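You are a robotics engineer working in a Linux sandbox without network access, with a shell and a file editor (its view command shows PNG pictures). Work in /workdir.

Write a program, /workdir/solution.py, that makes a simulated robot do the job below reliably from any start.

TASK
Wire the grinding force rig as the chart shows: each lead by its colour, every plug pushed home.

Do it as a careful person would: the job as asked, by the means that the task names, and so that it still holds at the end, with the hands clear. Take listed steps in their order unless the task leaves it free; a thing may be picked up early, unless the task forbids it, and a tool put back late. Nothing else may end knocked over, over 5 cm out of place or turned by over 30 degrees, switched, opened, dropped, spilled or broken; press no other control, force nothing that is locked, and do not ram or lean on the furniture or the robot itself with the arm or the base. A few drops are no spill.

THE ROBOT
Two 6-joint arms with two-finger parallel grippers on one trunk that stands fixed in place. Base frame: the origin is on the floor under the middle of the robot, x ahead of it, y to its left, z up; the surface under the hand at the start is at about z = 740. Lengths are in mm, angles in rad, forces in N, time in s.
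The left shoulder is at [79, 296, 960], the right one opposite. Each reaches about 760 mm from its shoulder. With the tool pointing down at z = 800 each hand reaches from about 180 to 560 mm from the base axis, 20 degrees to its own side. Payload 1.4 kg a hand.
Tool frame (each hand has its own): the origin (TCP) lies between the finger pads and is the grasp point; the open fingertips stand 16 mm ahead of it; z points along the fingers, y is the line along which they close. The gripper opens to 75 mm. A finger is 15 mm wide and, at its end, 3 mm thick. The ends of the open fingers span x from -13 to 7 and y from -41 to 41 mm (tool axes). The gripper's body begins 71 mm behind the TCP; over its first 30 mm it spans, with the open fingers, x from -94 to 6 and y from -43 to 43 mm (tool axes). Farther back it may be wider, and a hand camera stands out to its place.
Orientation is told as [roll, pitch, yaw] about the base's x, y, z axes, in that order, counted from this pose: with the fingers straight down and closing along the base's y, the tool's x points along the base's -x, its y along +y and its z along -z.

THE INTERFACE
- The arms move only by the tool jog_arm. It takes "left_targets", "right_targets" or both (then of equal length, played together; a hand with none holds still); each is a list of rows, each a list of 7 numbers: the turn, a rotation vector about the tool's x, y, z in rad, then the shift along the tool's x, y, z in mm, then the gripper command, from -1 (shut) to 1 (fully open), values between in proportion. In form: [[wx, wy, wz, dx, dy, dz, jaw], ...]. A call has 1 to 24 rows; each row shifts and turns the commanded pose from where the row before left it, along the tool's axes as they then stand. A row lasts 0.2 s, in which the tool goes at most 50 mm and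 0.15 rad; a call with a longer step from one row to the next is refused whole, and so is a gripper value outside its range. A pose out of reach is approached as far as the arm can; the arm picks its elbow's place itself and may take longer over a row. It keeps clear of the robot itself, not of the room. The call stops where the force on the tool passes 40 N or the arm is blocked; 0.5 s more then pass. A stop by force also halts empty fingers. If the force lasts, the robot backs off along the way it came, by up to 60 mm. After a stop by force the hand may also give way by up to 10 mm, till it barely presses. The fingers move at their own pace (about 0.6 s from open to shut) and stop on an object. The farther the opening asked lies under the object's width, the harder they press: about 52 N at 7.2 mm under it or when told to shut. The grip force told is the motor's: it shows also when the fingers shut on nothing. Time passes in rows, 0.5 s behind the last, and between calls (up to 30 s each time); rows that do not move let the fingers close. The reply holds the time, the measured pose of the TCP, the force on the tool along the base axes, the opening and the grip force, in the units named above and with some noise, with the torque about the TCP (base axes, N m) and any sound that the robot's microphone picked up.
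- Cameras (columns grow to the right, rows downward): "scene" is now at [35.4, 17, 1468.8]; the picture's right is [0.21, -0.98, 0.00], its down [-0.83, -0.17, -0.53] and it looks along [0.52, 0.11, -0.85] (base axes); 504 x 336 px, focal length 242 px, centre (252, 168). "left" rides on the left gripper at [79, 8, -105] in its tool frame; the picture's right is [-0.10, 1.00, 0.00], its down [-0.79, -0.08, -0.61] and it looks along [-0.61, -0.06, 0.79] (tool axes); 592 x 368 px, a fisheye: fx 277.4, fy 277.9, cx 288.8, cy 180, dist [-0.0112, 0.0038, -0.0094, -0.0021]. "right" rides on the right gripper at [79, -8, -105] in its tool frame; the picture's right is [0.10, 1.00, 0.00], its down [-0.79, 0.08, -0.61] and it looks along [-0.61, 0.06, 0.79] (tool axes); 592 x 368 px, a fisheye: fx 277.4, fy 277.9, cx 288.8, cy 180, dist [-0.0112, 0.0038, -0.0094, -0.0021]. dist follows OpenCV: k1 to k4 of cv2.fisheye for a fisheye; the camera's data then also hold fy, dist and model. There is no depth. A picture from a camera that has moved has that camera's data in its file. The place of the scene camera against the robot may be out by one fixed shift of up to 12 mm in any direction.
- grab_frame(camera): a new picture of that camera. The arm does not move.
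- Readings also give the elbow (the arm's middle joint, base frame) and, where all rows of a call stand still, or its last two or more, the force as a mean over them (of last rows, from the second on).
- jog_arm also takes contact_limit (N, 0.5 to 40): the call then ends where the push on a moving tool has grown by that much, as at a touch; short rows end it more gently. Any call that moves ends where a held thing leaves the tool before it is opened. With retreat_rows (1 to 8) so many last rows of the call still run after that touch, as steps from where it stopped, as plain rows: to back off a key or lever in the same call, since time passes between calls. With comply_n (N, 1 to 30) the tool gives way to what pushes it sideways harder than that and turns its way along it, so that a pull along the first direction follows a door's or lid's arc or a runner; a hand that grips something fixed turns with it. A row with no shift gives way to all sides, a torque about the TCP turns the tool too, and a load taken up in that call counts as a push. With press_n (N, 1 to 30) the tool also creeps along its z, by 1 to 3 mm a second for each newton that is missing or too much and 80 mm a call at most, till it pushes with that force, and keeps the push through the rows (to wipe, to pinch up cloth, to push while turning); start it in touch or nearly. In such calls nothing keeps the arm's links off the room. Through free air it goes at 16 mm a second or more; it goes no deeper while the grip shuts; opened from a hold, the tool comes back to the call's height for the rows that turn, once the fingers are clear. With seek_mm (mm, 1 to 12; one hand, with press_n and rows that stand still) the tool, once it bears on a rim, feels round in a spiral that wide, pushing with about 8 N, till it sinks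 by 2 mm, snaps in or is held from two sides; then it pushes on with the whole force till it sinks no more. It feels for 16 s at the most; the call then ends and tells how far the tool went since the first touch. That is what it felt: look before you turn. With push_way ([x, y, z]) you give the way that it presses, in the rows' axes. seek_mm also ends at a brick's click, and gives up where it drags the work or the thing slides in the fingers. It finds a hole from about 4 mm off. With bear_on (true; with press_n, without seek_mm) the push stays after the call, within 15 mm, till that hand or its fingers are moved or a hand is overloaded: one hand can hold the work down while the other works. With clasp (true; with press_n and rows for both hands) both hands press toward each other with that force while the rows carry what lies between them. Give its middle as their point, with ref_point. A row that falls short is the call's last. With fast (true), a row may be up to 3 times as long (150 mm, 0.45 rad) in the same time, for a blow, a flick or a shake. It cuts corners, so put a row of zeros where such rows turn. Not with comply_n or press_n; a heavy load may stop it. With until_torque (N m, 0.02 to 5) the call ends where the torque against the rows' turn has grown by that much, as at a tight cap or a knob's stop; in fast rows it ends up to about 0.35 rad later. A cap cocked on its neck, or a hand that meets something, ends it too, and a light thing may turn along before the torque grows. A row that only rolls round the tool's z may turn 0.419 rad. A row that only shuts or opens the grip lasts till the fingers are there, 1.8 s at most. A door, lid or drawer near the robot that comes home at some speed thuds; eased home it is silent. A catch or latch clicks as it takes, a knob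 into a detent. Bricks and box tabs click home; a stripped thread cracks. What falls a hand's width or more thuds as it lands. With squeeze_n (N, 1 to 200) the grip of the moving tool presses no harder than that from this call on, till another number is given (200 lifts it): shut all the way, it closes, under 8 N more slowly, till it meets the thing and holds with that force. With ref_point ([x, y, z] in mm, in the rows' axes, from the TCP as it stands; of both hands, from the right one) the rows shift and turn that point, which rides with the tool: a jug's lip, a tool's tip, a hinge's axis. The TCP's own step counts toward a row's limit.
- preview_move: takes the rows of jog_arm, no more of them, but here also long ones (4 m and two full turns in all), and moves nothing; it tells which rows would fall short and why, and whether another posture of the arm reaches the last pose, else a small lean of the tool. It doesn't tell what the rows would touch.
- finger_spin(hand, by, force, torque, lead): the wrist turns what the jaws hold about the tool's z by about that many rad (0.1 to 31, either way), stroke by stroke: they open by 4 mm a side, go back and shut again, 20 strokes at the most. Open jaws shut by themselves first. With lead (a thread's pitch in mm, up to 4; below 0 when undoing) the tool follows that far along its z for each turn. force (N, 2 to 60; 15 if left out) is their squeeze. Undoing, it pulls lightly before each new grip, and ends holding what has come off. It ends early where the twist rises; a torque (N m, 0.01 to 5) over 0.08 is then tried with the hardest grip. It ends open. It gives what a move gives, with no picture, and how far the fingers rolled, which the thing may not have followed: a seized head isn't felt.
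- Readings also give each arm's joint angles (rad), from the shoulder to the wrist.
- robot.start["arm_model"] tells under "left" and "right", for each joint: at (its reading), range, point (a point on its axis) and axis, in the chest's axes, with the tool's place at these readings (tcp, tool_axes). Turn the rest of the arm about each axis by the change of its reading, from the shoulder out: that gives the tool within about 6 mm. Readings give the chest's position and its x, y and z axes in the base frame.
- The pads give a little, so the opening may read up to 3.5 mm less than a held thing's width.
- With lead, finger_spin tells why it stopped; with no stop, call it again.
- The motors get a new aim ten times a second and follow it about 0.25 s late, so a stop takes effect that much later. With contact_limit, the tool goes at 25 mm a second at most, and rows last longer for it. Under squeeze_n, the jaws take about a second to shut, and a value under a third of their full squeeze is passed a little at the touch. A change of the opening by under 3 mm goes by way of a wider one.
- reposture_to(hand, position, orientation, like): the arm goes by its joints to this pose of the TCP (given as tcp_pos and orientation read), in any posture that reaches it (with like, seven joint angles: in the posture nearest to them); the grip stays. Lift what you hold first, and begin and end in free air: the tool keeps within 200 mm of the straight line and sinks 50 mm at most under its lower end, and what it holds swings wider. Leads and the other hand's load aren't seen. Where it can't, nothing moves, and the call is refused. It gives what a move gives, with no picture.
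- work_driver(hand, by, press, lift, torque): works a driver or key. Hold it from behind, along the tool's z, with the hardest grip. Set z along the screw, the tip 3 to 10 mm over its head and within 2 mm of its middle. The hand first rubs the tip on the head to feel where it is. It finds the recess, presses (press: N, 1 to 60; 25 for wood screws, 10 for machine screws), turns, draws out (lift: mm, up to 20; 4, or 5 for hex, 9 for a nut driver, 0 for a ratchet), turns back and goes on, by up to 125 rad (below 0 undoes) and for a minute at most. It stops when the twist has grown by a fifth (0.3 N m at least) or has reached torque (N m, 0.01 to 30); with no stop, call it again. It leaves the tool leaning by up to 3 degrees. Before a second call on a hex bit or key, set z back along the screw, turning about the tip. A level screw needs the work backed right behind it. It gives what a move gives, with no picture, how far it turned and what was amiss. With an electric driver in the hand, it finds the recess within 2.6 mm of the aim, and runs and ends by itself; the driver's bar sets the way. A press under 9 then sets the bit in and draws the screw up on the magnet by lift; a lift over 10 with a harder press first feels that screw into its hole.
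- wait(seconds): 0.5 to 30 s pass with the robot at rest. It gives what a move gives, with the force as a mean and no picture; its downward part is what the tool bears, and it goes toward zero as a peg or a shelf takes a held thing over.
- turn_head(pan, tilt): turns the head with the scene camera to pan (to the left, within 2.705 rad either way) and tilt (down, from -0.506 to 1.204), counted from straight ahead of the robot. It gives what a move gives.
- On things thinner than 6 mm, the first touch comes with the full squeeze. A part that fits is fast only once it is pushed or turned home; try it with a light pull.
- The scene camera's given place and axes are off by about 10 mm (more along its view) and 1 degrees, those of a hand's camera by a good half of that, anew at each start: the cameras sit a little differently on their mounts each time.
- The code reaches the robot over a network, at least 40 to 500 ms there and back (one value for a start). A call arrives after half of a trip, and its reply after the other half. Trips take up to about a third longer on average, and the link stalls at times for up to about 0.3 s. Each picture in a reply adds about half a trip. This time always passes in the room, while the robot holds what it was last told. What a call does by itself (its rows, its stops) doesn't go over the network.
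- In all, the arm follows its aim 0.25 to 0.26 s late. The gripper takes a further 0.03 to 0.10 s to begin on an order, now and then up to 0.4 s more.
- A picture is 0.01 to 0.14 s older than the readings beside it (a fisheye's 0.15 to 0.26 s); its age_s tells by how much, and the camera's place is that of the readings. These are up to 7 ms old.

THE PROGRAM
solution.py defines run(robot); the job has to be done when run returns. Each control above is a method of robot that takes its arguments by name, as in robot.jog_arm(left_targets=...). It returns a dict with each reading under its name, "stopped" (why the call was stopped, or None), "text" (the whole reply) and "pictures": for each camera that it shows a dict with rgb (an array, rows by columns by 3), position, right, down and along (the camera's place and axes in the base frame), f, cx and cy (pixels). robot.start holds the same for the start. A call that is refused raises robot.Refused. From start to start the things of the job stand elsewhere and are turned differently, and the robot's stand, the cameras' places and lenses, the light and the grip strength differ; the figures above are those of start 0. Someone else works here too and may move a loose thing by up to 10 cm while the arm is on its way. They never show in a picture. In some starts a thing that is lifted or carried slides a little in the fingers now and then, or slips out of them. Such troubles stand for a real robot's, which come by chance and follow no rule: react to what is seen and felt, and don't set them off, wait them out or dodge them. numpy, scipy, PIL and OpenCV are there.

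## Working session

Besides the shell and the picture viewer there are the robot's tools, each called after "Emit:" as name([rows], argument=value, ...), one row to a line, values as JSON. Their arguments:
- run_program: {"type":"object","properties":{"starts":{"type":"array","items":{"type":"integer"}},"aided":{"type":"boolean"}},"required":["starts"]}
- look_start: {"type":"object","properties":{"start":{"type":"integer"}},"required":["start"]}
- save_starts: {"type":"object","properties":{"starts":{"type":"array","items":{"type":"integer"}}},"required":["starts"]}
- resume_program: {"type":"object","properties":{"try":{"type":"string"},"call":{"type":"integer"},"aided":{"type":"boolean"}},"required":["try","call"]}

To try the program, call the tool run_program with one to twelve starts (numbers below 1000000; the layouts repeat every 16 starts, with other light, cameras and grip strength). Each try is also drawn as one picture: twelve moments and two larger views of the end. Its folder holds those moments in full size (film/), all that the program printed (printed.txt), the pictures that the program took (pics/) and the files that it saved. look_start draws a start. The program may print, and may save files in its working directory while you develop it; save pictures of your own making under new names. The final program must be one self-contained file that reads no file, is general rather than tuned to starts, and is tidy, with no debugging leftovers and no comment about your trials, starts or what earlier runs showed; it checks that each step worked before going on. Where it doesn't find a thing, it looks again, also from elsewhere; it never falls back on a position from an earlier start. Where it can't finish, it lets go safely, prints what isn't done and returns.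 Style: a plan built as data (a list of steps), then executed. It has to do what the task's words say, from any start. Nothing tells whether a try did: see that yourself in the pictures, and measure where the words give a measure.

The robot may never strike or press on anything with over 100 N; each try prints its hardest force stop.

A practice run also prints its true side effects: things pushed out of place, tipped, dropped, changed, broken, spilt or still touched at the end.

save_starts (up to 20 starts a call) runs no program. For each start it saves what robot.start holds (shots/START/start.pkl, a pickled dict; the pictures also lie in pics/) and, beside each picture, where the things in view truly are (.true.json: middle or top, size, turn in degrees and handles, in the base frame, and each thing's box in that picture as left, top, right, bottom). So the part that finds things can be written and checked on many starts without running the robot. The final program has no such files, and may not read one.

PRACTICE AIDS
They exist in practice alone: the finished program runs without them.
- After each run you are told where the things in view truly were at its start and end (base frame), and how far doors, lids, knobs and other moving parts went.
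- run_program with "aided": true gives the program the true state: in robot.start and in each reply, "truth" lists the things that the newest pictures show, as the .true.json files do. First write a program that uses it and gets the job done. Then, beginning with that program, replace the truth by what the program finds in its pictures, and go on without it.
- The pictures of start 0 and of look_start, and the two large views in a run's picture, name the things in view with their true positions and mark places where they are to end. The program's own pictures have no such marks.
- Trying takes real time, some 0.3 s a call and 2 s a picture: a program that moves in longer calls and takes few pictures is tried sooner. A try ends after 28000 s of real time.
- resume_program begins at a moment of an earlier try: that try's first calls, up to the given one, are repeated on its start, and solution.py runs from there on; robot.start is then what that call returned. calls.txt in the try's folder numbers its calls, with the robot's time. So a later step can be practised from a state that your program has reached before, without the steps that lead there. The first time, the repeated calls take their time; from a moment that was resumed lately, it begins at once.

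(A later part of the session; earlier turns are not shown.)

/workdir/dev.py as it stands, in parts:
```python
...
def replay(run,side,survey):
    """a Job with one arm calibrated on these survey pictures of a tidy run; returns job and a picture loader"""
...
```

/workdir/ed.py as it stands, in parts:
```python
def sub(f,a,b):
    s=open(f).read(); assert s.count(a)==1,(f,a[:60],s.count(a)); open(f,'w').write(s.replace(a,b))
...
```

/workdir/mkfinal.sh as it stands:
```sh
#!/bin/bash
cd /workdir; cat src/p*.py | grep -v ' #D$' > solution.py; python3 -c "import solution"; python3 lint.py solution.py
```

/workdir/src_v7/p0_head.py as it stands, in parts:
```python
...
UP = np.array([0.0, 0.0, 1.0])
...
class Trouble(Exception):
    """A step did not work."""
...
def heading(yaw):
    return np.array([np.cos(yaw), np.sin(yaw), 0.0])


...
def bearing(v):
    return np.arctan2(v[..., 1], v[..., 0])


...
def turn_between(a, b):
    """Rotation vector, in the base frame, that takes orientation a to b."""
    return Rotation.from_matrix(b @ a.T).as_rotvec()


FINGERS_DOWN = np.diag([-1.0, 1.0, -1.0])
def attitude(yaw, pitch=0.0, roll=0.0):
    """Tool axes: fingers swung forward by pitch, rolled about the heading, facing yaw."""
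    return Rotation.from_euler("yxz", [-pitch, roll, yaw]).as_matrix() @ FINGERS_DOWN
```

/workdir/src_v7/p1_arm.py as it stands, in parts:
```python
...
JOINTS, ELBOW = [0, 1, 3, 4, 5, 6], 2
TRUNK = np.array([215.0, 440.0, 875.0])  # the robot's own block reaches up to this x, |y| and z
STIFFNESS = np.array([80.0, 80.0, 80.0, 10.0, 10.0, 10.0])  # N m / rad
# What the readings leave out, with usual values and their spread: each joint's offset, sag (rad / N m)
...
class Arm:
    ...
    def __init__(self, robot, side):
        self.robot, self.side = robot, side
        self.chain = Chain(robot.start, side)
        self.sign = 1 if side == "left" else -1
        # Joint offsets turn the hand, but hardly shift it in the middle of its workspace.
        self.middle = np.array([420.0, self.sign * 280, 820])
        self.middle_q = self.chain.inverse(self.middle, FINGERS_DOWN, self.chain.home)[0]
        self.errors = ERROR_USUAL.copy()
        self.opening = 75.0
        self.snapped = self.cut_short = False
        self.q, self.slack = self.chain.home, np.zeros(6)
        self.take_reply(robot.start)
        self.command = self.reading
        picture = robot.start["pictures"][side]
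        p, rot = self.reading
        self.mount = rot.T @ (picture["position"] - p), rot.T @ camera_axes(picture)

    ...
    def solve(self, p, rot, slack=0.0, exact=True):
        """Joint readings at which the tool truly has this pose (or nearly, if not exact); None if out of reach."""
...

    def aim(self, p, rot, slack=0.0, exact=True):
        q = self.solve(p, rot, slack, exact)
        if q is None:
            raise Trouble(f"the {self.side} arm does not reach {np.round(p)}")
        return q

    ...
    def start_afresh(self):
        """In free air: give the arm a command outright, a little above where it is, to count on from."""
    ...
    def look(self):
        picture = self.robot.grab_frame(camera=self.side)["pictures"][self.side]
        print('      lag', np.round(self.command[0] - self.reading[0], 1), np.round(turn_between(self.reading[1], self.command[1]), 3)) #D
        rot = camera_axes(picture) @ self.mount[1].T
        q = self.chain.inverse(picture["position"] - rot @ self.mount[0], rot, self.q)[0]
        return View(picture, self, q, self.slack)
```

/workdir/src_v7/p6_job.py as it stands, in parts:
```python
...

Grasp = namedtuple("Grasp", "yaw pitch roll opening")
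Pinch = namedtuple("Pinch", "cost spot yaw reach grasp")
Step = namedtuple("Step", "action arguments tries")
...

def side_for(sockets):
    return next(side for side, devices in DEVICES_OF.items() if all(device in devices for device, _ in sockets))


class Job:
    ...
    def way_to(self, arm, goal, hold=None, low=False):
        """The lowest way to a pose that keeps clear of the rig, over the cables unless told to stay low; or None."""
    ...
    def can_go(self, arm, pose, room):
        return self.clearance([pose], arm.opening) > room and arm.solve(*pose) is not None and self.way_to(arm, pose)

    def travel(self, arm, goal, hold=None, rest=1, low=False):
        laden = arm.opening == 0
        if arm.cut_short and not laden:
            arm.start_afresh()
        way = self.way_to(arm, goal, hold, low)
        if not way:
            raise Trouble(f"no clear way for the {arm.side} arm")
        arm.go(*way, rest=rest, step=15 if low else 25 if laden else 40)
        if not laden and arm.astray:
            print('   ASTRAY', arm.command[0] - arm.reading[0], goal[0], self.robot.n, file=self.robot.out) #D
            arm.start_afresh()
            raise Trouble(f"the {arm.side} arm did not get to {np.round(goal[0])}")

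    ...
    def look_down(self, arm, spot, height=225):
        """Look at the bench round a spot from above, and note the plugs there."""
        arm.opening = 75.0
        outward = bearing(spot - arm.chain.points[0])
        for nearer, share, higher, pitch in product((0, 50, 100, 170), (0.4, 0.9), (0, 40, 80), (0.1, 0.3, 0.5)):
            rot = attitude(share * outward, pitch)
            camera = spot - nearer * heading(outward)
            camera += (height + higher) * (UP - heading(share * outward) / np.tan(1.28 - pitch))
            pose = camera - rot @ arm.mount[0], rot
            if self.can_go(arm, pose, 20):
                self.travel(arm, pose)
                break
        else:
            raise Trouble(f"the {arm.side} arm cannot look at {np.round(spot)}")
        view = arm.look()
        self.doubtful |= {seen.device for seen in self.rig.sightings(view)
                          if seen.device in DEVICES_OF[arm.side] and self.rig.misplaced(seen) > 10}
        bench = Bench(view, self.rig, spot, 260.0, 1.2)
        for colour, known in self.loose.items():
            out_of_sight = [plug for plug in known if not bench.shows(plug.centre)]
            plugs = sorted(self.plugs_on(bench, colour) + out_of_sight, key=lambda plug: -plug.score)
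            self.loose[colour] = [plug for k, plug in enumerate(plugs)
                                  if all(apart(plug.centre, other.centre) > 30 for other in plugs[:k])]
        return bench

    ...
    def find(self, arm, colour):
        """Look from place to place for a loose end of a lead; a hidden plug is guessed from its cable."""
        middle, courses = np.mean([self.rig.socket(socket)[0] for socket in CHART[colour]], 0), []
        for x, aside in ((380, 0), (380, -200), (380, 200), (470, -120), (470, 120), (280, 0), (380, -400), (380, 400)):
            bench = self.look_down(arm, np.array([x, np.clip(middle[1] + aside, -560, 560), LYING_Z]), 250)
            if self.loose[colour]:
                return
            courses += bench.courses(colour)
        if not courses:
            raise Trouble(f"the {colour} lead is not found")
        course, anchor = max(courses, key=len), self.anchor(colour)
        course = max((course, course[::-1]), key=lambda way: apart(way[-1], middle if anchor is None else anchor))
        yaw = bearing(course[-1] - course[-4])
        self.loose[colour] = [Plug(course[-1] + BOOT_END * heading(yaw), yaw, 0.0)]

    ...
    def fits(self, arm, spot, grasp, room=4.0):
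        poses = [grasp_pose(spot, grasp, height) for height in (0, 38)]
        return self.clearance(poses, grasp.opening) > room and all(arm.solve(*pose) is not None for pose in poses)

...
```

```bash
cd /workdir && grep -l "ASTRAY" runs/0[45-6]*/printed.txt 2>/dev/null; for f in $(grep -l "did not get to" runs/0[4-6]*/printed.txt); do echo "== $f"; grep -E "ASTRAY|TROUBLE|did not get" $f | cut -c1-200; done; cat src/e_log.py src/e_try.py; cat dev.py | head -80
```

```text
runs/041_start61/printed.txt
runs/057_start77/printed.txt
runs/063_start109/printed.txt
runs/063_start125/printed.txt
runs/063_start93/printed.txt
== runs/041_start61/printed.txt
   ASTRAY [  3.59   3.28 -23.17] [227.84  24.49 794.07] 415
TROUBLE connect ('blue',) the left arm did not get to [228.  24. 794.]
   ASTRAY [  3.74   4.53 -21.68] [227.91  25.21 794.07] 419
TROUBLE connect ('blue',) the left arm did not get to [228.  25. 794.]
== runs/057_start77/printed.txt
   ASTRAY [  4.     3.88 -24.29] [226.68  26.17 794.07] 414
TROUBLE connect ('blue',) the left arm did not get to [227.  26. 794.]
   ASTRAY [  4.88   4.99 -24.62] [227.16  26.56 794.07] 418
TROUBLE connect ('blue',) the left arm did not get to [227.  27. 794.]
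== runs/059_start93/printed.txt
connect blue: the left arm did not get to [226.  25. 794.]
connect blue: the left arm did not get to [228.  26. 794.]
== runs/059_start95/printed.txt
connect green: the left arm did not get to [240. 369. 794.]
connect green: the left arm did not get to [240. 369. 794.]
== runs/063_start109/printed.txt
   ASTRAY [  22.11 -337.99  -75.05] [219.41   8.55 874.75] 411
TROUBLE connect ('blue',) the left arm did not get to [219.   9. 875.]
TROUBLE connect ('blue',) no end of the blue lead can be taken
== runs/063_start125/printed.txt
   ASTRAY [  1.77   5.98 -19.73] [226.27  24.45 794.07] 394
TROUBLE connect ('blue',) the left arm did not get to [226.  24. 794.]
   ASTRAY [  3.59   4.58 -22.  ] [227.94  24.87 794.07] 398
TROUBLE connect ('blue',) the left arm did not get to [228.  25. 794.]
== runs/063_start93/printed.txt
   ASTRAY [  5.54   7.72 -25.7 ] [227.94  24.34 794.07] 414
TROUBLE connect ('blue',) the left arm did not get to [228.  24. 794.]
   ASTRAY [  4.12   5.54 -22.17] [227.84  23.88 794.07] 418
TROUBLE connect ('blue',) the left arm did not get to [228.  24. 794.]
import pickle, traceback
np.set_printoptions(precision=2,suppress=True,linewidth=200)
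class Logged:
    def __init__(s,robot): s._r=robot; s.log=[]; s.extra=[]; s.n=0
    def __getattr__(s,k): return getattr(s._r,k)
    def grab_frame(s,camera):
        r=s._r.grab_frame(camera=camera); s.n+=1
        import inspect
        s.log.append([camera,r.get('truth'),'/'.join(f.function for f in inspect.stack()[2:4])]); return r
    def jog_arm(s,**k):
        s.n+=1
        if s.n>1000: raise RuntimeError('dev budget')
        return s._r.jog_arm(**k)
    def reposture_to(s,**k): s.n+=1; return s._r.reposture_to(**k)
    def turn_head(s,**k): s.n+=1; return s._r.turn_head(**k)
    def save(s):
        pickle.dump((s.log,{k:v for k,v in s._r.start.items() if k!='pictures'}),open('log.pkl','wb')); pickle.dump(s.extra,open('extra.pkl','wb'))
_run=run
def run(robot):
    import sys,time
    robot=Logged(robot); robot.out=sys.stdout; sys.stdout=open('trace.txt','w',buffering=1); t=time.time()
    try: _run(robot)
    except Exception: traceback.print_exc()
    sys.stdout.close();sys.stdout=robot.out
    print('real',round(time.time()-t),'cpu',round(time.process_time()),'pics',len(robot.log))
    robot.save()
import sys,glob,json,pickle,os,re,time
sys.path.insert(0,'/workdir')
os.environ['OMP_NUM_THREADS']='1';os.environ['OPENBLAS_NUM_THREADS']='1'
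import numpy as np,cv2
np.set_printoptions(precision=2,suppress=True,linewidth=200)
for _f in sorted(glob.glob('/workdir/src/p*.py')): exec(compile(open(_f).read(),_f,'exec'))
def loadpic(f):
    p=json.load(open(f[:-4]+'.json')); p['rgb']=cv2.imread(f)[:,:,::-1].copy()
    for k in('position','right','down','along'): p[k]=np.array(p[k])
    return p
class Fake: pass
def load(run):
    """arms and all views of a run"""
    d=f'/workdir/runs/{run}'
    log,st=pickle.load(open(d+'/log.pkl','rb'))
    st=dict(st); st['pictures']={c:loadpic(f'{d}/pics/000_{c}.png') for c in('left','right','scene')}
    rb=Fake(); rb.start=st; arms={s:Arm(rb,s) for s in('left','right')}
    fs=[f for f in sorted(glob.glob(d+'/pics/*.png'),key=lambda f:int(os.path.basename(f).split('_')[0])) if not os.path.basename(f).startswith('000_')]
    views=[]
    for f,l in zip(fs,log):
        p=loadpic(f); c=l[0]
        if c=='scene': v=View(p)
        else:
            a=arms[c]; rot=camera_axes(p)@a.mount[1].T
            a.pass_through(a.chain.inverse(p['position']-rot@a.mount[0],rot,a.chain.home)[0]); v=View(p,a,a.q,a.slack)
        v.tag=l[2]; v.truth=l[1]; v.file=f; v.cam=c; views.append(v)
    return arms,views
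def sheet(ims,cols,name='a',sc=1):
    H=max(i.shape[0] for i in ims);W=max(i.shape[1] for i in ims);o=[]
    for i in ims:
        i=np.clip(i,0,255).astype(np.uint8)
        if i.ndim==2: i=np.dstack([i]*3)
        t=np.zeros((H,W,3),np.uint8); t[:i.shape[0],:i.shape[1]]=i; o.append(t)
    while len(o)%cols: o.append(o[0]*0)
    m=np.vstack([np.hstack(o[i:i+cols]) for i in range(0,len(o),cols)])
    if sc!=1: m=cv2.resize(m,None,fx=sc,fy=sc,interpolation=cv2.INTER_AREA if sc<1 else cv2.INTER_CUBIC)
    cv2.imwrite(f'/workdir/v/{name}.png',m[:,:,::-1])
def up(v): return np.ascontiguousarray((v.rgb[::-1,::-1] if v.arm else v.rgb).clip(0,255)).astype(np.uint8)
def txt(im,s,xy=(2,12),c=(255,255,0),sz=.4): cv2.putText(im,str(s),(int(xy[0]),int(xy[1])),0,sz,c,1,cv2.LINE_AA); return im

def recal(run):
    """arms calibrated offline from the survey views of a run"""
    arms,V=load(run); ex=[e for e in pickle.load(open(f'/workdir/runs/{run}/extra.pkl','rb')) if e[0] in arms]; rig=Rig(); rig.poses={k:v.copy() for k,v in ex[-1][2].items()}
    for side,_,P in ex:
        a=arms[side]; vs=[v for v in V if v.cam==side and 'look_from' in v.tag]
        for _ in range(2):
            S=[x for v in vs for x in rig.sightings(v) if x.device in rig.poses]
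            m=rig.calibrate(a,S,find_fingertips(vs),sorted({x.device for x in S}))
    for v in V: v.update()
    return arms,V,rig
def truth(s):
    T={}
    for f in glob.glob(f'/workdir/shots/{s%16}/pics/*.true.json'):
        for t in json.load(open(f))['things']: T[(t['name'],tuple(t['centre']))]=t
    return list(T.values())
def replay(run,side,survey):
    """a Job with one arm calibrated on these survey pictures of a tidy run; returns job and a picture loader"""
    d=f'/workdir/runs/{run}'
    st=pickle.load(open('/workdir/shots/0/start.pkl','rb'))
    s=int(run.split('start')[1])
    if os.path.exists(f'/workdir/shots/{s}/start.pkl'): st=pickle.load(open(f'/workdir/shots/{s}/start.pkl','rb'))
    rb=Fake(); rb.start=st; rb.n=0; rb.log=[]; rb.extra=[]; rb.out=sys.stdout; job=Job(rb); arm=job.arms[side]; rig=job.rig
    def pic(n):
        p=loadpic(f'{d}/pics/{n:03d}_{side}.png'); rot=camera_axes(p)@arm.mount[1].T
        arm.pass_through(arm.chain.inverse(p['position']-rot@arm.mount[0],rot,arm.chain.home)[0]); return View(p,arm,arm.q,arm.slack)
    views=[pic(n) for n in survey]
    for v in views:
        for x in rig.sightings(v):
            if x.device not in rig.poses: rig.place_roughly(x)
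    for _ in range(2):
        S=[x for v in views for x in rig.sightings(v) if x.device in rig.poses]
        m=rig.calibrate(arm,S,find_fingertips(views),sorted({x.device for x in S}))
    return job,pic
```

```bash
cd /workdir && grep -v "   lag" runs/063_start109/trace.txt | cut -c1-220 | head -150
```

```text
left 8 18 [0.3  0.87 0.99 1.36] {'force plate': array([502.12, 363.21,   0.46]), 'amplifier': array([465.35, 147.36,  -0.06]), 'logger': array([496.76, -78.57,   0.03])}
{'red': [([431.0, 164.0], -91, 0.74)], 'green': [([288.0, 14.0], -102, 0.72), ([381.0, 415.0], 77, 0.67)], 'blue': [([225.0, 12.0], -90, 0.63)], 'white': [([374.0, -214.0], -94, 0.73), ([403.0, 73.0], 83, 0.72)], 'yellow
right 10 23 [0.48 1.2  1.58 1.71] {'force plate': array([502.12, 363.21,   0.46]), 'amplifier': array([465.68, 149.62,  -0.04]), 'logger': array([501.49, -77.64,   0.04]), 'heat probe': array([ 553.42, -234.06,    0.  ])
{'red': [([431.0, 164.0], -91, 0.74)], 'green': [([291.0, 18.0], -103, 0.78), ([381.0, 415.0], 77, 0.67)], 'blue': [([225.0, 12.0], -90, 0.63)], 'white': [([379.0, -207.0], -95, 0.8), ([403.0, 73.0], 83, 0.72)], 'yellow'
red ('amplifier', 'B') [429.44 163.4  746.  ] -92 0.73184997 call 53 pic 24
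   clutter [np.int64(0), np.int64(0), np.int64(0)] 1200.0 False
   SHIFT red (np.float64(37.83690989303818), Pinch(cost=np.float64(21.0), spot=array([429.44, 163.4 , 746.  ]), yaw=np.float64(-1.606540902516712), reach=0.0, grasp=Grasp(yaw=np.float64(1.5350517510730812), pitch=0.0, ro
   down 0 0 2.4 -2 [-2.6  2.1  7.4] [-1.43  0.87 -9.3 ] 0.2
   down 0 0 1.7 -2 [-5.   1.3  9.7] [ -1.02   1.8  -12.45] 0.2
   width 12.4
red ('amplifier', 'B') [366.25 164.98 746.  ] -94 0.7332839 call 75 pic 27
   clutter [np.int64(0), np.int64(0), np.int64(0)] 1200.0 False
   near 6.2 0.3 -0.0 0.80562985
   down 0 0 4.5 1 [-0.8  1.7  4.1] [-3.18 -0.68 -6.11] 1.2
   hold -0.5 -0.25 4.07
   hold 0.0 -0.25 3.38
   ring score 0.49
   ring [-0.   -0.02  0.42] [ 0.33 -2.06  0.  ]
   hold -0.25 0.0 2.83
   ring score 0.38
   ring [0.   0.07 0.33] [0.77 1.69 0.  ]
   before [-3.35  0.3   0.96] 11.7
   in [ 1.32 -0.52  0.33] 11.7
   push 6 [ 6.5 -1.8  1.6] 11.7
      ! 104 heard: snap
   push 8.5 [12.02 -2.54  2.6 ] 11.7
   rest [9.83 0.09 0.7 ] 11.7
   seated red 0.79 -0.5
red ('force plate', 'X') [429.4  514.34 746.  ] 64 0.7953307 call 112 pic 34
   clutter [np.int64(0), np.int64(0), np.int64(0)] 1200.0 False
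   near 1.7 0.7 -0.2 0.8188735
   down 0 0 2.0 -2 [-1.8 -1.7  5.1] [-0.56 -1.59 -9.28] 0.6
   hold -0.75 -0.25 3.22
   hold 0.75 0.0 3.42
   ring score 0.46
   ring [ 0.03 -0.07  0.01] [1.49 1.39 0.  ]
   hold -0.75 0.0 3.16
   ring score 0.45
   ring [-0.06  0.12 -0.62] [-0.43  1.35  0.  ]
   before [-4.69  0.33 -0.41] 11.7
   in [ 0.   -0.41  0.49] 11.7
   push 6 [ 3.3  -1.03  2.48] 11.7
      ! 142 heard: snap
   push 8.5 [ 7.35 -1.47  2.96] 11.7
   rest [ 5.37 -0.76  1.3 ] 11.7
   seated red 0.76 -0.24
white ('amplifier', 'OUT') [405.6   82.82 746.  ] 85 0.81564045 call 149 pic 40
   clutter [np.int64(0), np.int64(0), np.int64(0)] 115.17316 False
   near 1.3 -1.7 0.2 0.6299111
   down 0 0 0.8 -2 [-2.7 -3.5  3.6] [ -0.08   0.98 -11.21] 0.0
   hold -1.25 -0.5 1.3
   hold 1.0 0.25 2.08
   ring score 0.39
   ring [0.   0.01 0.28] [ 2.79 -2.32  0.  ]
   hold 0.25 0.0 1.5
   ring score 0.5
   ring [-0.   -0.05 -0.32] [0.1  0.68 0.  ]
   before [-4.13  0.66  0.6 ] 11.7
   in [ 0.41 -0.12 -0.77] 11.7
   push 6 [ 5.63 -0.21  0.97] 11.7
      ! 179 heard: snap
   push 8.5 [11.23 -0.27  1.02] 11.7
   rest [8.75 0.06 0.93] 11.7
   seated white 0.88 -0.39
white ('logger', 'FORCE') [ 353.72 -153.43  746.  ] -78 0.83557254 call 185 pic 46
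   clutter [np.int64(0), np.int64(0), np.int64(0)] 1200.0 False
   near 8.4 3.6 0.1 0.6277369
   down 0 0 2.7 -2 [-1.  -0.2  4.2] [-1.69  0.62 -9.3 ] -0.3
   down 0 0 2.5 -2 [-0.8 -0.7  6.5] [ -4.74  -0.05 -14.18] -0.3
   hold 3.75 3.75 1.9
   hold 0.0 -0.25 1.58
   ring score 0.58
   ring [ 0.   -0.05  0.03] [ 0.56 -1.93  0.  ]
   hold 0.25 0.25 1.58
   ring score 0.6
   ring [-0.    0.04 -0.14] [-0.32 -0.03  0.  ]
   before [-4.98  0.53 -0.37] 11.9
   in [ 1.1  -0.55 -0.1 ] 11.7
   push 6 [ 6.44 -1.3   1.41] 11.7
      ! 218 heard: snap
   push 8.5 [11.73 -1.35  0.98] 11.7
   rest [ 9.37 -0.53  0.25] 11.7
   seated white 0.84 -0.46
green ('force plate', 'Y') [381.27 415.61 746.  ] 76 0.6965385 call 225 pic 52
   clutter [np.int64(0), np.int64(0), np.int64(0)] 4.3888054 False
   near 4.1 -1.3 0.0 0.7931024
   down 0 0 3.4 -2 [-2.8 -2.5  8.7] [ -0.63  -1.24 -10.32] 0.5
   hold 0.75 0.5 2.97
   hold 0.0 -0.25 2.74
   ring score 0.48
   ring [ 0.02 -0.05 -1.38] [ 0.11 -2.59  0.  ]
   hold -0.25 -0.25 2.63
   ring score 0.21
   ring [-0.03  0.07 -0.27] [-1.72  2.09  0.  ]
   before [-4.88 -0.    0.34] 11.7
   in [ 1.37 -0.55 -0.05] 11.7
   push 6 [ 5.25 -1.48  1.58] 11.7
      ! 255 heard: snap
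   push 8.5 [10.62 -1.83  2.61] 11.7
   rest [ 8.23 -0.54  0.33] 11.7
   seated green 0.76 -0.21
green ('amplifier', 'C') [285.25  16.39 746.  ] -106 0.6827836 call 261 pic 58
   clutter [np.int64(0), np.int64(0), np.int64(0)] 60.987885 False
   near 8.7 0.9 -1.6 0.7467623
   down 0 0 6.8 1 [-0.8  3.6  8. ] [ -2.78   0.24 -10.36] 0.9
   hold 0.0 -0.75 3.64
   hold -0.25 -0.25 3.4
   ring score 0.49
   ring [0.   0.04 0.38] [0.32 1.7  0.  ]
   hold 0.25 0.0 2.72
   ring score 0.52
   ring [-0.   -0.    0.16] [0.07 0.14 0.  ]
   before [-4.68  0.15 -0.63] 11.7
   in [ 0.9  -0.25  0.81] 11.7
   push 6 [ 6.09 -1.69  2.31] 11.7
      ! 290 heard: snap
   push 8.5 [10.95 -2.2   2.82] 11.7
   rest [ 8.73 -0.22  1.  ] 11.7
   seated green 0.76 -0.47
yellow ('heat probe', 'OUT') [ 274.54 -240.31  746.  ] -107 0.79544985 call 297 pic 64
   clutter [np.int64(0), np.int64(0), np.int64(0)] 143.98254 False
yellow ('logger', 'HEAT') [354.31  36.96 746.  ] 74 0.7831908 call 299 pic 65
   clutter [np.int64(182), np.int64(133), np.int64(91)] 2.6859374 False
   SHIFT yellow (np.float64(12.750000000000004), Pinch(cost=np.float64(0.0), spot=array([ 274.54, -240.31,  746.  ]), yaw=np.float64(-1.8684330507897033), reach=0.0, grasp=Grasp(yaw=np.float64(1.2731596028000896), pitch=
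   down 0 0 3.9 -2 [-1.6 -0.4 11.3] [-1.42 -0.62 -7.01] 0.8
   width 11.9
yellow ('heat probe', 'OUT') [ 293.74 -242.24  746.  ] -68 0.76064944 call 318 pic 68
   clutter [np.int64(0), np.int64(0), np.int64(0)] 155.08781 False
   near 8.8 1.9 -1.4 0.78523767
   down 0 0 4.4 -2 [-4.   2.  13.1] [ 2.51 -0.38 -9.29] 0.6
   hold -0.5 0.0 3.69
   hold 0.0 0.0 2.82
   ring score 0.39
   ring [-0.01 -0.04 -1.34] [-1.27 -1.62  0.  ]
   hold -0.25 -0.25 2.09
   ring score 0.43
   ring [ 0.    0.   -0.74] [-0.61  0.28  0.  ]
   before [-4.49 -0.43 -0.13] 11.7
   in [2.55 0.7  0.54] 11.7
   push 6 [ 8.37 -0.64 -0.6 ] 11.7
      ! 348 heard: snap
   push 8.5 [14.45 -0.92 -0.17] 11.7
   rest [12.81 -1.2  -0.12] 11.7
   seated yellow 1.0 -0.33
yellow ('logger', 'HEAT') [353.93 -35.57 746.  ] 112 0.7689657 call 356 pic 75
   clutter [np.int64(735), np.int64(674), np.int64(612)] 9.035933 True
   SHIFT yellow (np.float64(36.89846354826017), Pinch(cost=np.float64(12.25), spot=array([374.6 , -79.77, 746.  ]), yaw=np.float64(2.2252947962927703), reach=49.0, grasp=Grasp(yaw=np.float64(-0.9162978572970228), pitch=0
   down 0 0 1.6 -2 [ 0.9 -2.3  4. ] [-2.9   1.28 -7.55] 1.1
   width 2.0
yellow ('logger', 'HEAT') [326.25 -58.66 746.  ] 122 0.8054263 call 375 pic 78
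```

```bash
cd /workdir && grep -v "   lag" runs/063_start109/trace.txt | cut -c1-250 | sed -n 165,260p; echo ======; grep -v "   lag" runs/063_start93/trace.txt | cut -c1-250 | tail -60; cat runs/059_start95/printed.txt | head
```

```text
   push 8.5 [13.24 -1.2   0.2 ] 11.7
   rest [10.56 -1.75 -0.85] 11.7
   seated yellow 0.92 -0.48
      ! 411 left hand out of reach, approached as far as the arm can: row 7 (row 7: the arm would meet the robot's body; short by 36.0 mm and 0.087 rad)
connect blue: the left arm did not get to [219.   9. 875.]
blue ('force plate', 'Z') [244.07 424.51 746.  ] 87 0.7498811 call 426 pic 90
   clutter [np.int64(0), np.int64(0), np.int64(0)] 69.30587 False
   near 8.6 -4.3 1.8 0.72586215
   down 0 0 5.9 1 [-1.2 -5.  13.7] [-2.87  0.7  -6.78] 1.7
   down 0 0 5.7 1 [-1.9 -8.2 21.7] [-8.06 -1.05 -9.39] 1.7
   hold 6.25 6.0 3.64
   hold 0.5 0.0 3.5
   ring score 0.49
   ring [ 0.01 -0.01 -1.3 ] [-0.68 -1.07  0.  ]
   hold -0.25 0.0 3.71
   ring score 0.49
   ring [-0.    0.01 -0.13] [-0.27  0.36  0.  ]
   before [-4.86  0.6   0.22] 11.7
   in [ 3.45  0.98 -0.51] 11.7
   push 6 [ 9.75 -2.33  1.35] 11.7
   push 8.5 [14.94 -2.44  2.11] 11.7
      ! 458 heard: snap
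   push 10.5 [17.41 -2.98  2.13] 11.7
   rest [14.11 -1.26  0.11] 11.7
   seated blue 0.8 -1.67
connect blue: no end of the blue lead can be taken
blue ('amplifier', 'A') [236.44  19.66 746.  ] -123 0.78201336 call 584 pic 156
   clutter [np.int64(0), np.int64(0), np.int64(0)] 84.20859 False
   near 13.0 2.1 0.6 0.72074425
   down 0 0 7.8 4 [-0.1  3.5  7.7] [-2.75  0.32 -8.73] 5.8
   hold 1.25 1.0 2.77
   hold -0.25 0.25 2.36
   ring score 0.47
   ring [-0.   -0.01  0.37] [ 0.34 -0.66  0.  ]
   hold 0.25 0.0 2.17
   ring score 0.52
   ring [-0.   -0.    0.76] [ 0.94 -0.13  0.  ]
   before [-5.46  0.37 -0.82] 11.9
   in [ 0.61 -0.68  0.11] 11.7
   push 6 [ 3.83 -1.86  1.67] 11.7
   push 8.5 [ 7.69 -2.06  2.65] 11.7
      ! 613 heard: snap
   push 10.5 [10.48 -2.18  2.84] 11.7
   rest [7.36 0.01 0.54] 11.7
   seated blue 1.0 -2.32
   seated red 0.82 -0.22
   seated green 0.8 -0.11
   seated blue 0.95 -1.28
   seated red 0.88 -0.43
   seated green 0.77 -0.33
   seated blue 0.98 -0.26
   seated yellow 1.0 -0.12
   seated white 0.72 -0.44
   seated yellow 0.94 -0.5
   seated white 0.92 -0.42
======
      ! 418 left hand out of reach, approached as far as the arm can: row 8 (row 8: the arm would meet the robot's body; short by 8.0 mm and 0.122 rad)
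connect blue: the left arm did not get to [228.  24. 794.]
blue ('amplifier', 'A') [227.8   13.65 746.  ] -92 0.7533765 call 421 pic 86
   clutter [np.int64(0), np.int64(0), np.int64(0)] 106.3819 False
   SHIFT blue (np.float64(15.0), Pinch(cost=np.float64(0.0), spot=array([227.8 ,  13.65, 746.  ]), yaw=np.float64(-1.604721826730596), reach=0.0, grasp=Grasp(yaw=np.float64(-1.604721826730596), pitch=0.0, roll=0, opening=26)), array([287.8 ,  13.65, 
      ! 424 left hand out of reach, approached as far as the arm can: row 10 (row 10: the arm would meet the robot's body; short by 13.0 mm and 0.0 rad)
   down 0 0 6.9 1 [ 0.9 -1.3  6.2] [ -1.81   3.39 -24.28] 1.4
   width 12.0
blue ('amplifier', 'A') [286.35  12.55 746.  ] -85 0.7453347 call 440 pic 89
   clutter [np.int64(0), np.int64(0), np.int64(0)] 67.27905 False
   near 11.6 4.9 -0.0 0.7548111
   down 0 0 5.9 1 [-1.6  4.2 10.6] [-2.78  1.89 -8.69] 1.0
   hold -0.5 -1.0 3.52
   hold 0.0 -0.25 2.99
   ring score 0.48
   ring [-0.   -0.01 -0.03] [-0.1  -0.43  0.  ]
   hold 0.0 0.0 2.61
   ring score 0.51
   ring [-0.   -0.    0.31] [ 0.4  -0.11  0.  ]
   before [-4.69  0.27  0.1 ] 11.8
   in [ 1.82 -0.57  0.27] 11.8
   push 6 [ 6.98 -1.21  1.91] 11.8
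      ! 469 heard: snap
   push 8.5 [12.56 -1.38  2.4 ] 11.8
   rest [10.19  0.32  0.45] 11.8
   seated blue 1.0 -2.36
blue ('force plate', 'Z') [245.7  443.34 746.  ] 58 0.7957691 call 487 pic 101
   clutter [np.int64(0), np.int64(0), np.int64(0)] 102.21119 False
   SHIFT blue (np.float64(36.75), Pinch(cost=np.float64(21.0), spot=array([245.7 , 443.34, 746.  ]), yaw=np.float64(1.0153899783148592), reach=0.0, grasp=Grasp(yaw=np.float64(1.0153899783148592), pitch=0.0, roll=0.3, opening=26)), array([290.7 , 443.
   down 0 0 3.9 -2 [ 2.2 -1.   9. ] [-6.22 -0.13 -8.4 ] 0.6
   down 0 0 4.2 1 [ 3.5 -0.2 11.7] [ -7.85  -0.89 -10.63] 0.6
   width 12.2
blue ('force plate', 'Z') [300.41 441.39 746.  ] 67 0.78847754 call 508 pic 104
   clutter [np.int64(0), np.int64(0), np.int64(0)] 74.49707 False
   near 8.5 -1.2 0.9 0.76934737
   down 0 0 3.8 -2 [-4.1 -6.1 17.7] [-5.74 -0.4  -7.57] 1.6
   hold 0.0 -0.5 3.21
   hold 0.0 0.0 3.09
   ring score 0.47
   ring [ 0.01 -0.01 -0.92] [-0.4 -0.9  0. ]
   hold 0.0 -0.25 3.07
   ring score 0.5
   ring [-0.    0.01 -0.43] [-0.52  0.31  0.  ]
   before [-4.9   0.45 -0.12] 11.8
   in [ 2.33 -0.12  0.23] 11.8
   push 6 [ 7.97 -0.49  1.63] 11.8
      ! 538 heard: snap
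   push 8.5 [14.05 -1.63  2.  ] 11.8
   rest [11.13  0.83  0.25] 11.8
   seated blue 0.76 -1.23
   seated red 0.66 -0.15
   seated green 0.82 -0.11
   seated blue 0.93 -0.85
   seated red 0.88 -0.54
   seated green 0.82 -0.36
   seated blue 1.0 -2.5
   seated yellow 1.0 -0.08
   seated white 0.76 -0.35
   seated yellow 0.88 -0.52
   seated white 0.88 -0.4
connect green: the left arm did not get to [240. 369. 794.]
connect green: the left arm did not get to [240. 369. 794.]
```

```bash
cd /workdir && cat ed.py && python3 - <<'E'
from ed import *
sub('src/p1_arm.py','''TRUNK = np.array([215.0, 440.0, 875.0])  # the robot's own block reaches up to this x, |y| and z
''','''TRUNK = np.array([215.0, 440.0, 875.0])  # the hand keeps out of the robot's own block: up to this x, |y| and z
DECK_X, DECK_Z = 205.0, 825.0            # that block's upper front edge
''')
sub('src/p1_arm.py','''        self.snapped = self.cut_short = False
''','''        self.snapped = self.cut_short = False
        self.barred = []  # poses that the arm was sent to and did not get to
''')
sub('src/p1_arm.py','''    def aim(self, p, rot, slack=0.0, exact=True):
''','''    def reaches(self, p, rot):
        barred = any(np.linalg.norm(p - at) < 20 and np.linalg.norm(turn_between(rot, axes)) < 0.3
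                     for at, axes in self.barred)
        return not barred and self.solve(p, rot) is not None

    def aim(self, p, rot, slack=0.0, exact=True):
''')
sub('src/p6_job.py','''room and arm.solve(*pose) is not None and self.way_to(arm, pose)''','''room and arm.reaches(*pose) and self.way_to(arm, pose)''')
sub('src/p6_job.py','''room and all(arm.solve(*pose) is not None for pose in poses)''','''room and all(arm.reaches(*pose) for pose in poses)''')
sub('src/p6_job.py','''            arm.start_afresh()
            raise Trouble(f"the {arm.side} arm did not get''','''            arm.barred.append(goal)
            arm.start_afresh()
            raise Trouble(f"the {arm.side} arm did not get''')
sub('src/p6_job.py','''def side_for(sockets):''','''def down_views(arm, spot, height):
    """Poses from which the hand's camera looks down on a spot; last, those where the robot's deck may hide it."""
    outward, poses = bearing(spot - arm.chain.points[0]), []
    for nearer, share, higher, pitch in product((0, 50, 100, 170), (0.4, 0.9), (0, 40, 80), (0.1, 0.3, 0.5, -0.1)):
        rot = attitude(share * outward, pitch)
        camera = spot - nearer * heading(outward)
        camera += (height + higher) * (UP - heading(share * outward) / np.tan(1.28 - pitch))
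        hidden = (DECK_X - camera[0]) * (DECK_Z - spot[2]) > max(spot[0] - DECK_X - 10, 0) * (camera[2] - DECK_Z)
        poses.append((hidden, (camera - rot @ arm.mount[0], rot)))
    return [pose for _, pose in sorted(poses, key=lambda entry: entry[0])]


def side_for(sockets):''')
sub('src/p6_job.py','''        outward = bearing(spot - arm.chain.points[0])
        for nearer, share, higher, pitch in product((0, 50, 100, 170), (0.4, 0.9), (0, 40, 80), (0.1, 0.3, 0.5)):
            rot = attitude(share * outward, pitch)
            camera = spot - nearer * heading(outward)
            camera += (height + higher) * (UP - heading(share * outward) / np.tan(1.28 - pitch))
            pose = camera - rot @ arm.mount[0], rot
            if self.can_go(arm, pose, 20):
                self.travel(arm, pose)
                break
        else:
            raise Trouble(f"the {arm.side} arm cannot look at {np.round(spot)}")
        view = arm.look()
''','''        pose = next((pose for pose in down_views(arm, spot, height) if self.can_go(arm, pose, 20)), None)
        if pose is None:
            raise Trouble(f"the {arm.side} arm cannot look at {np.round(spot)}")
        self.travel(arm, pose)
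        view = arm.look()
''')
sub('src/p6_job.py','''        for x, aside in ((380, 0), (380, -200), (380, 200), (470, -120), (470, 120), (280, 0), (380, -400), (380, 400)):
''','''        for x, aside in SEARCH_PLACES:
''')
sub('src/p6_job.py','''
Grasp = namedtuple(''','''# Places at which to look for a lost lead: x, and y counted from between its sockets.
SEARCH_PLACES = ((380, 0), (380, -200), (380, 200), (270, -200), (270, 0), (270, 200), (470, -120), (470, 120),
                 (380, -400), (380, 400))

Grasp = namedtuple(''')
E
cat > t_dv.py <<'E'
from dev import *
job,pic=replay('063_start109','left',range(1,9))
arm=job.arms['left']; print(job.rig.poses)
pic(20)
for x in (215,225,240,260,280,340):
  for y in (-50,20,150,300,370,450):
    spot=np.array([x,y,746.])
    t=time.time()
    P=down_views(arm,spot,225)
    k=next((k for k,p in enumerate(P) if job.can_go(arm,p,20)),None)
    if k is None: print(x,y,None); continue
    p,rot=P[k]; cam=p+rot@arm.mount[0]
    e=Rotation.from_matrix(rot@FINGERS_DOWN).as_euler('xyz')
    hid=(DECK_X-cam[0])*(DECK_Z-746)>max(x-DECK_X-10,0)*(cam[2]-DECK_Z)
    print(x,y,k,'tcp',p.round(),'cam',cam.round(),e,'hidden',hid,'q',arm.solve(p,rot),round(time.time()-t,1))
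E
python3 t_dv.py
```

```text
def sub(f,a,b):
    s=open(f).read(); assert s.count(a)==1,(f,a[:60],s.count(a)); open(f,'w').write(s.replace(a,b))
def between(f,a,b,new):
    s=open(f).read(); i=s.index(a); j=s.index(b,i); open(f,'w').write(s[:i]+new+s[j:])Traceback (most recent call last):
  File "/workdir/t_dv.py", line 2, in <module>
    job,pic=replay('063_start109','left',range(1,9))
            ~~~~~~^^^^^^^^^^^^^^^^^^^^^^^^^^^^^^^^^^
  File "/workdir/dev.py", line 66, in replay
    views=[pic(n) for n in survey]
           ~~~^^^
  File "/workdir/dev.py", line 64, in pic
    p=loadpic(f'{d}/pics/{n:03d}_{side}.png'); rot=camera_axes(p)@arm.mount[1].T
  File "/workdir/dev.py", line 8, in loadpic
    p=json.load(open(f[:-4]+'.json')); p['rgb']=cv2.imread(f)[:,:,::-1].copy()
                ~~~~^^^^^^^^^^^^^^^^
FileNotFoundError: [Errno 2] No such file or directory: '/workdir/runs/063_start109/pics/001_left.json'
```

```bash
cd /workdir && ls runs/063_start109/pics | grep png | head -30 | tr '\n' ' '; ls shots | tr '\n' ' '
```

```text
000_left.png 000_right.png 000_scene.png 004_left.png 006_left.png 009_left.png 011_left.png 014_left.png 017_left.png 019_left.png 022_left.png 024_left.png 027_left.png 029_left.png 033_right.png 036_right.png 038_right.png 041_right.png 043_right.png 046_right.png 048_right.png 051_right.png 053_right.png 056_right.png 059_right.png 061_right.png 064_right.png 068_left.png 070_left.png 086_left.png 0 1 10 1000 11 12 13 14 15 2 20001 3 333334 4 5 5000 5001 5002 5003 5004 5005 5006 5007 5008 5009 5010 5011 5012 5013 5014 5015 5016 5017 5018 5019 5020 5021 5022 5023 5024 5025 5026 5027 5028 5029 5030 5031 5032 5033 5034 5035 5036 5037 5038 5039 5041 5042 5043 5044 5045 5046 5047 5048 5049 5050 5051 5052 5053 5054 5055 5056 5057 5058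 5059 54321 6 7 777779 8 9 90 912345 
```

```bash
cd /workdir && sed -i "s/range(1,9))/(4,6,9,11,14,17,19,22))/; s/^pic(20)/pic(24)/" t_dv.py && python3 t_dv.py
```

```text
{'force plate': array([501.11, 364.3 ,   0.47]), 'amplifier': array([466.44, 148.53,  -0.05]), 'logger': array([499.65, -77.78,   0.04])}
215 -50 1 tcp [172. -37. 895.] cam [ 80.  17. 971.] [ 0.   -0.3  -0.46] hidden True q [1.3  0.3  1.81 0.78 1.84 0.78] 0.0
215 20 1 tcp [171.  32. 895.] cam [ 78.  82. 971.] [ 0.   -0.3  -0.43] hidden True q [1.24 0.07 2.1  0.72 1.83 0.76] 0.0
215 150 1 tcp [170. 157. 895.] cam [ 71. 196. 971.] [ 0.   -0.3  -0.31] hidden True q [ 1.01 -0.4   2.49  0.78  1.81  0.65] 0.0
215 300 1 tcp [170. 293. 895.] cam [ 64. 300. 971.] [ 0.  -0.3  0. ] hidden True q [ 0.17 -0.86  2.67  1.    1.67  0.13] 0.0
215 370 1 tcp [172. 355. 895.] cam [ 66. 344. 971.] [-0.   -0.3   0.17] hidden True q [-0.45 -0.8   2.65  0.95  1.54 -0.29] 0.0
215 450 0 tcp [214. 442. 875.] cam [127. 422. 971.] [-0.   -0.1   0.31] hidden True q [-0.7  -0.13  2.38  0.76  1.58 -0.42] 0.0
225 -50 0 tcp [232. -75. 859.] cam [202. -13. 971.] [-0.    0.1  -1.02] hidden False q [1.15 0.92 0.98 1.29 1.6  0.1 ] 0.0
225 20 0 tcp [234.  -4. 859.] cam [199.  55. 971.] [ 0.    0.1  -0.93] hidden False q [1.07 0.65 1.47 1.08 1.61 0.1 ] 0.0
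225 150 0 tcp [240. 129. 859.] cam [191. 177. 971.] [ 0.    0.1  -0.66] hidden False q [0.78 0.28 2.03 0.88 1.61 0.09] 0.0
225 300 0 tcp [221. 293. 875.] cam [132. 300. 971.] [ 0.  -0.1  0. ] hidden True q [ 0.09 -0.31  2.52  0.79  1.63  0.06] 0.0
225 370 0 tcp [223. 362. 875.] cam [133. 355. 971.] [ 0.   -0.1   0.16] hidden True q [-0.31 -0.27  2.49  0.78  1.6  -0.18] 0.0
225 450 0 tcp [249. 460. 859.] cam [191. 423. 971.] [-0.    0.1   0.66] hidden False q [-0.69  0.24  2.09  0.87  1.62 -0.06] 0.0
240 -50 0 tcp [259. -67. 859.] cam [201. -32. 971.] [ 0.    0.1  -0.44] hidden False q [1.03 0.88 1.05 1.24 1.56 0.55] 0.0
240 20 0 tcp [260.   4. 859.] cam [200.  37. 971.] [ 0.   0.1 -0.4] hidden False q [0.93 0.63 1.49 1.05 1.57 0.5 ] 0.0
240 150 0 tcp [262. 136. 859.] cam [198. 162. 971.] [ 0.    0.1  -0.28] hidden False q [0.65 0.3  2.   0.88 1.58 0.34] 0.0
240 300 0 tcp [265. 293. 859.] cam [197. 300. 971.] [0.  0.1 0. ] hidden False q [0.06 0.11 2.25 0.84 1.61 0.03] 0.0
240 370 0 tcp [266. 366. 859.] cam [197. 364. 971.] [0.   0.1  0.15] hidden False q [-0.26  0.14  2.22  0.84  1.63 -0.14] 0.0
240 450 0 tcp [266. 450. 859.] cam [198. 438. 971.] [0.   0.1  0.28] hidden False q [-0.56  0.26  2.07  0.87  1.65 -0.31] 0.0
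260 -50 0 tcp [254. -55. 875.] cam [175. -12. 971.] [ 0.   -0.1  -0.42] hidden False q [1.06 0.63 1.4  0.99 1.68 0.61] 0.0
260 20 0 tcp [254.  15. 875.] cam [174.  54. 971.] [ 0.   -0.1  -0.38] hidden False q [0.97 0.41 1.75 0.86 1.67 0.56] 0.0
260 150 0 tcp [255. 144. 875.] cam [170. 174. 971.] [ 0.   -0.1  -0.26] hidden False q [0.68 0.06 2.19 0.75 1.66 0.39] 0.0
260 300 0 tcp [256. 293. 875.] cam [167. 300. 971.] [ 0.  -0.1  0. ] hidden False q [ 0.07 -0.16  2.4   0.75  1.63  0.04] 0.0
260 370 0 tcp [257. 362. 875.] cam [168. 358. 971.] [-0.   -0.1   0.13] hidden False q [-0.26 -0.13  2.38  0.75  1.61 -0.16] 0.0
260 450 0 tcp [258. 442. 875.] cam [170. 426. 971.] [ 0.   -0.1   0.26] hidden False q [-0.58  0.01  2.25  0.75  1.59 -0.35] 0.0
280 -50 0 tcp [274. -55. 875.] cam [195. -14. 971.] [-0.  -0.1 -0.4] hidden False q [1.02 0.67 1.33 1.01 1.68 0.59] 0.0
280 20 0 tcp [274.  14. 875.] cam [193.  53. 971.] [ 0.   -0.1  -0.36] hidden False q [0.92 0.45 1.69 0.88 1.67 0.53] 0.0
280 150 0 tcp [275. 144. 875.] cam [190. 172. 971.] [ 0.   -0.1  -0.24] hidden False q [0.64 0.12 2.12 0.76 1.66 0.37] 0.0
280 300 0 tcp [276. 293. 875.] cam [187. 300. 971.] [-0.  -0.1  0. ] hidden False q [ 0.07 -0.08  2.33  0.74  1.63  0.04] 0.0
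280 370 0 tcp [277. 362. 875.] cam [188. 359. 971.] [ 0.   -0.1   0.12] hidden False q [-0.24 -0.05  2.31  0.74  1.61 -0.15] 0.0
280 450 0 tcp [278. 442. 875.] cam [190. 428. 971.] [ 0.   -0.1   0.24] hidden False q [-0.54  0.07  2.18  0.75  1.59 -0.33] 0.0
340 -50 0 tcp [334. -56. 875.] cam [253. -17. 971.] [-0.   -0.1  -0.36] hidden False q [0.91 0.82 1.07 1.12 1.67 0.52] 0.0
340 20 0 tcp [334.  14. 875.] cam [252.  49. 971.] [ 0.   -0.1  -0.31] hidden False q [0.81 0.59 1.46 0.95 1.67 0.46] 0.0
340 150 0 tcp [335. 144. 875.] cam [249. 168. 971.] [ 0.  -0.1 -0.2] hidden False q [0.53 0.3  1.9  0.8  1.65 0.3 ] 0.0
340 300 0 tcp [336. 293. 875.] cam [247. 300. 971.] [ 0.  -0.1  0. ] hidden False q [0.05 0.14 2.1  0.75 1.62 0.02] 0.0
340 370 0 tcp [337. 362. 875.] cam [248. 361. 971.] [ 0.  -0.1  0.1] hidden False q [-0.19  0.16  2.08  0.76  1.61 -0.12] 0.0
340 450 0 tcp [338. 442. 875.] cam [249. 432. 971.] [ 0.  -0.1  0.2] hidden False q [-0.44  0.25  1.96  0.78  1.59 -0.27] 0.0
```

```bash
cd /workdir && python3 - <<'E'
from ed import *
sub('src/p6_job.py','''        hidden = (DECK_X - camera[0]) * (DECK_Z - spot[2]) > max(spot[0] - DECK_X - 10, 0) * (camera[2] - DECK_Z)
        poses.append((hidden, (camera - rot @ arm.mount[0], rot)))
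''','''        hidden_up_to = DECK_X + (DECK_X - camera[0]) * (DECK_Z - spot[2]) / (camera[2] - DECK_Z)
        poses.append((max(hidden_up_to, spot[0] - 10), (camera - rot @ arm.mount[0], rot)))
''')
E
python3 t_dv.py | head -14; ./mkfinal.sh; wc -l solution.py; cp -r src src_v8
```

```text
{'force plate': array([501.11, 364.3 ,   0.47]), 'amplifier': array([466.44, 148.53,  -0.05]), 'logger': array([499.65, -77.78,   0.04])}
215 -50 0 tcp [221. -75. 859.] cam [193. -13. 971.] [ 0.    0.1  -1.04] hidden True q [1.18 0.9  1.02 1.27 1.6  0.11] 0.0
215 20 0 tcp [223.  -4. 859.] cam [190.  56. 971.] [ 0.    0.1  -0.96] hidden True q [1.09 0.63 1.5  1.06 1.6  0.1 ] 0.0
215 150 0 tcp [218. 138. 939.] cam [ 170.  188. 1051.] [ 0.    0.1  -0.69] hidden True q [0.82 0.09 1.92 1.18 1.61 0.1 ] 0.0
215 300 0 tcp [224. 293. 939.] cam [ 156.  300. 1051.] [0.  0.1 0. ] hidden True q [ 0.07 -0.18  2.18  1.19  1.61  0.04] 0.0
215 370 0 tcp [226. 367. 939.] cam [ 160.  348. 1051.] [-0.    0.1   0.38] hidden True q [-0.36 -0.13  2.14  1.18  1.62 -0.01] 0.0
215 450 0 tcp [227. 450. 939.] cam [ 170.  412. 1051.] [0.   0.1  0.69] hidden True q [-0.73  0.04  1.98  1.18  1.62 -0.06] 0.0
225 -50 0 tcp [232. -75. 859.] cam [202. -13. 971.] [-0.    0.1  -1.02] hidden False q [1.15 0.92 0.98 1.29 1.6  0.1 ] 0.0
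225 20 0 tcp [234.  -4. 859.] cam [199.  55. 971.] [ 0.    0.1  -0.93] hidden False q [1.07 0.65 1.47 1.08 1.61 0.1 ] 0.0
225 150 0 tcp [240. 129. 859.] cam [191. 177. 971.] [ 0.    0.1  -0.66] hidden False q [0.78 0.28 2.03 0.88 1.61 0.09] 0.0
225 300 0 tcp [250. 293. 859.] cam [182. 300. 971.] [0.  0.1 0. ] hidden True q [0.07 0.05 2.31 0.83 1.61 0.04] 0.0
225 370 0 tcp [251. 372. 859.] cam [184. 355. 971.] [0.   0.1  0.36] hidden True q [-0.34  0.09  2.27  0.84  1.62 -0.01] 0.0
225 450 0 tcp [249. 460. 859.] cam [191. 423. 971.] [-0.    0.1   0.66] hidden False q [-0.69  0.24  2.09  0.87  1.62 -0.06] 0.0
240 -50 0 tcp [259. -67. 859.] cam [201. -32. 971.] [ 0.    0.1  -0.44] hidden False q [1.03 0.88 1.05 1.24 1.56 0.55] 0.0
unused attr set()
undefined set()
1665 lines
1664 solution.py
```

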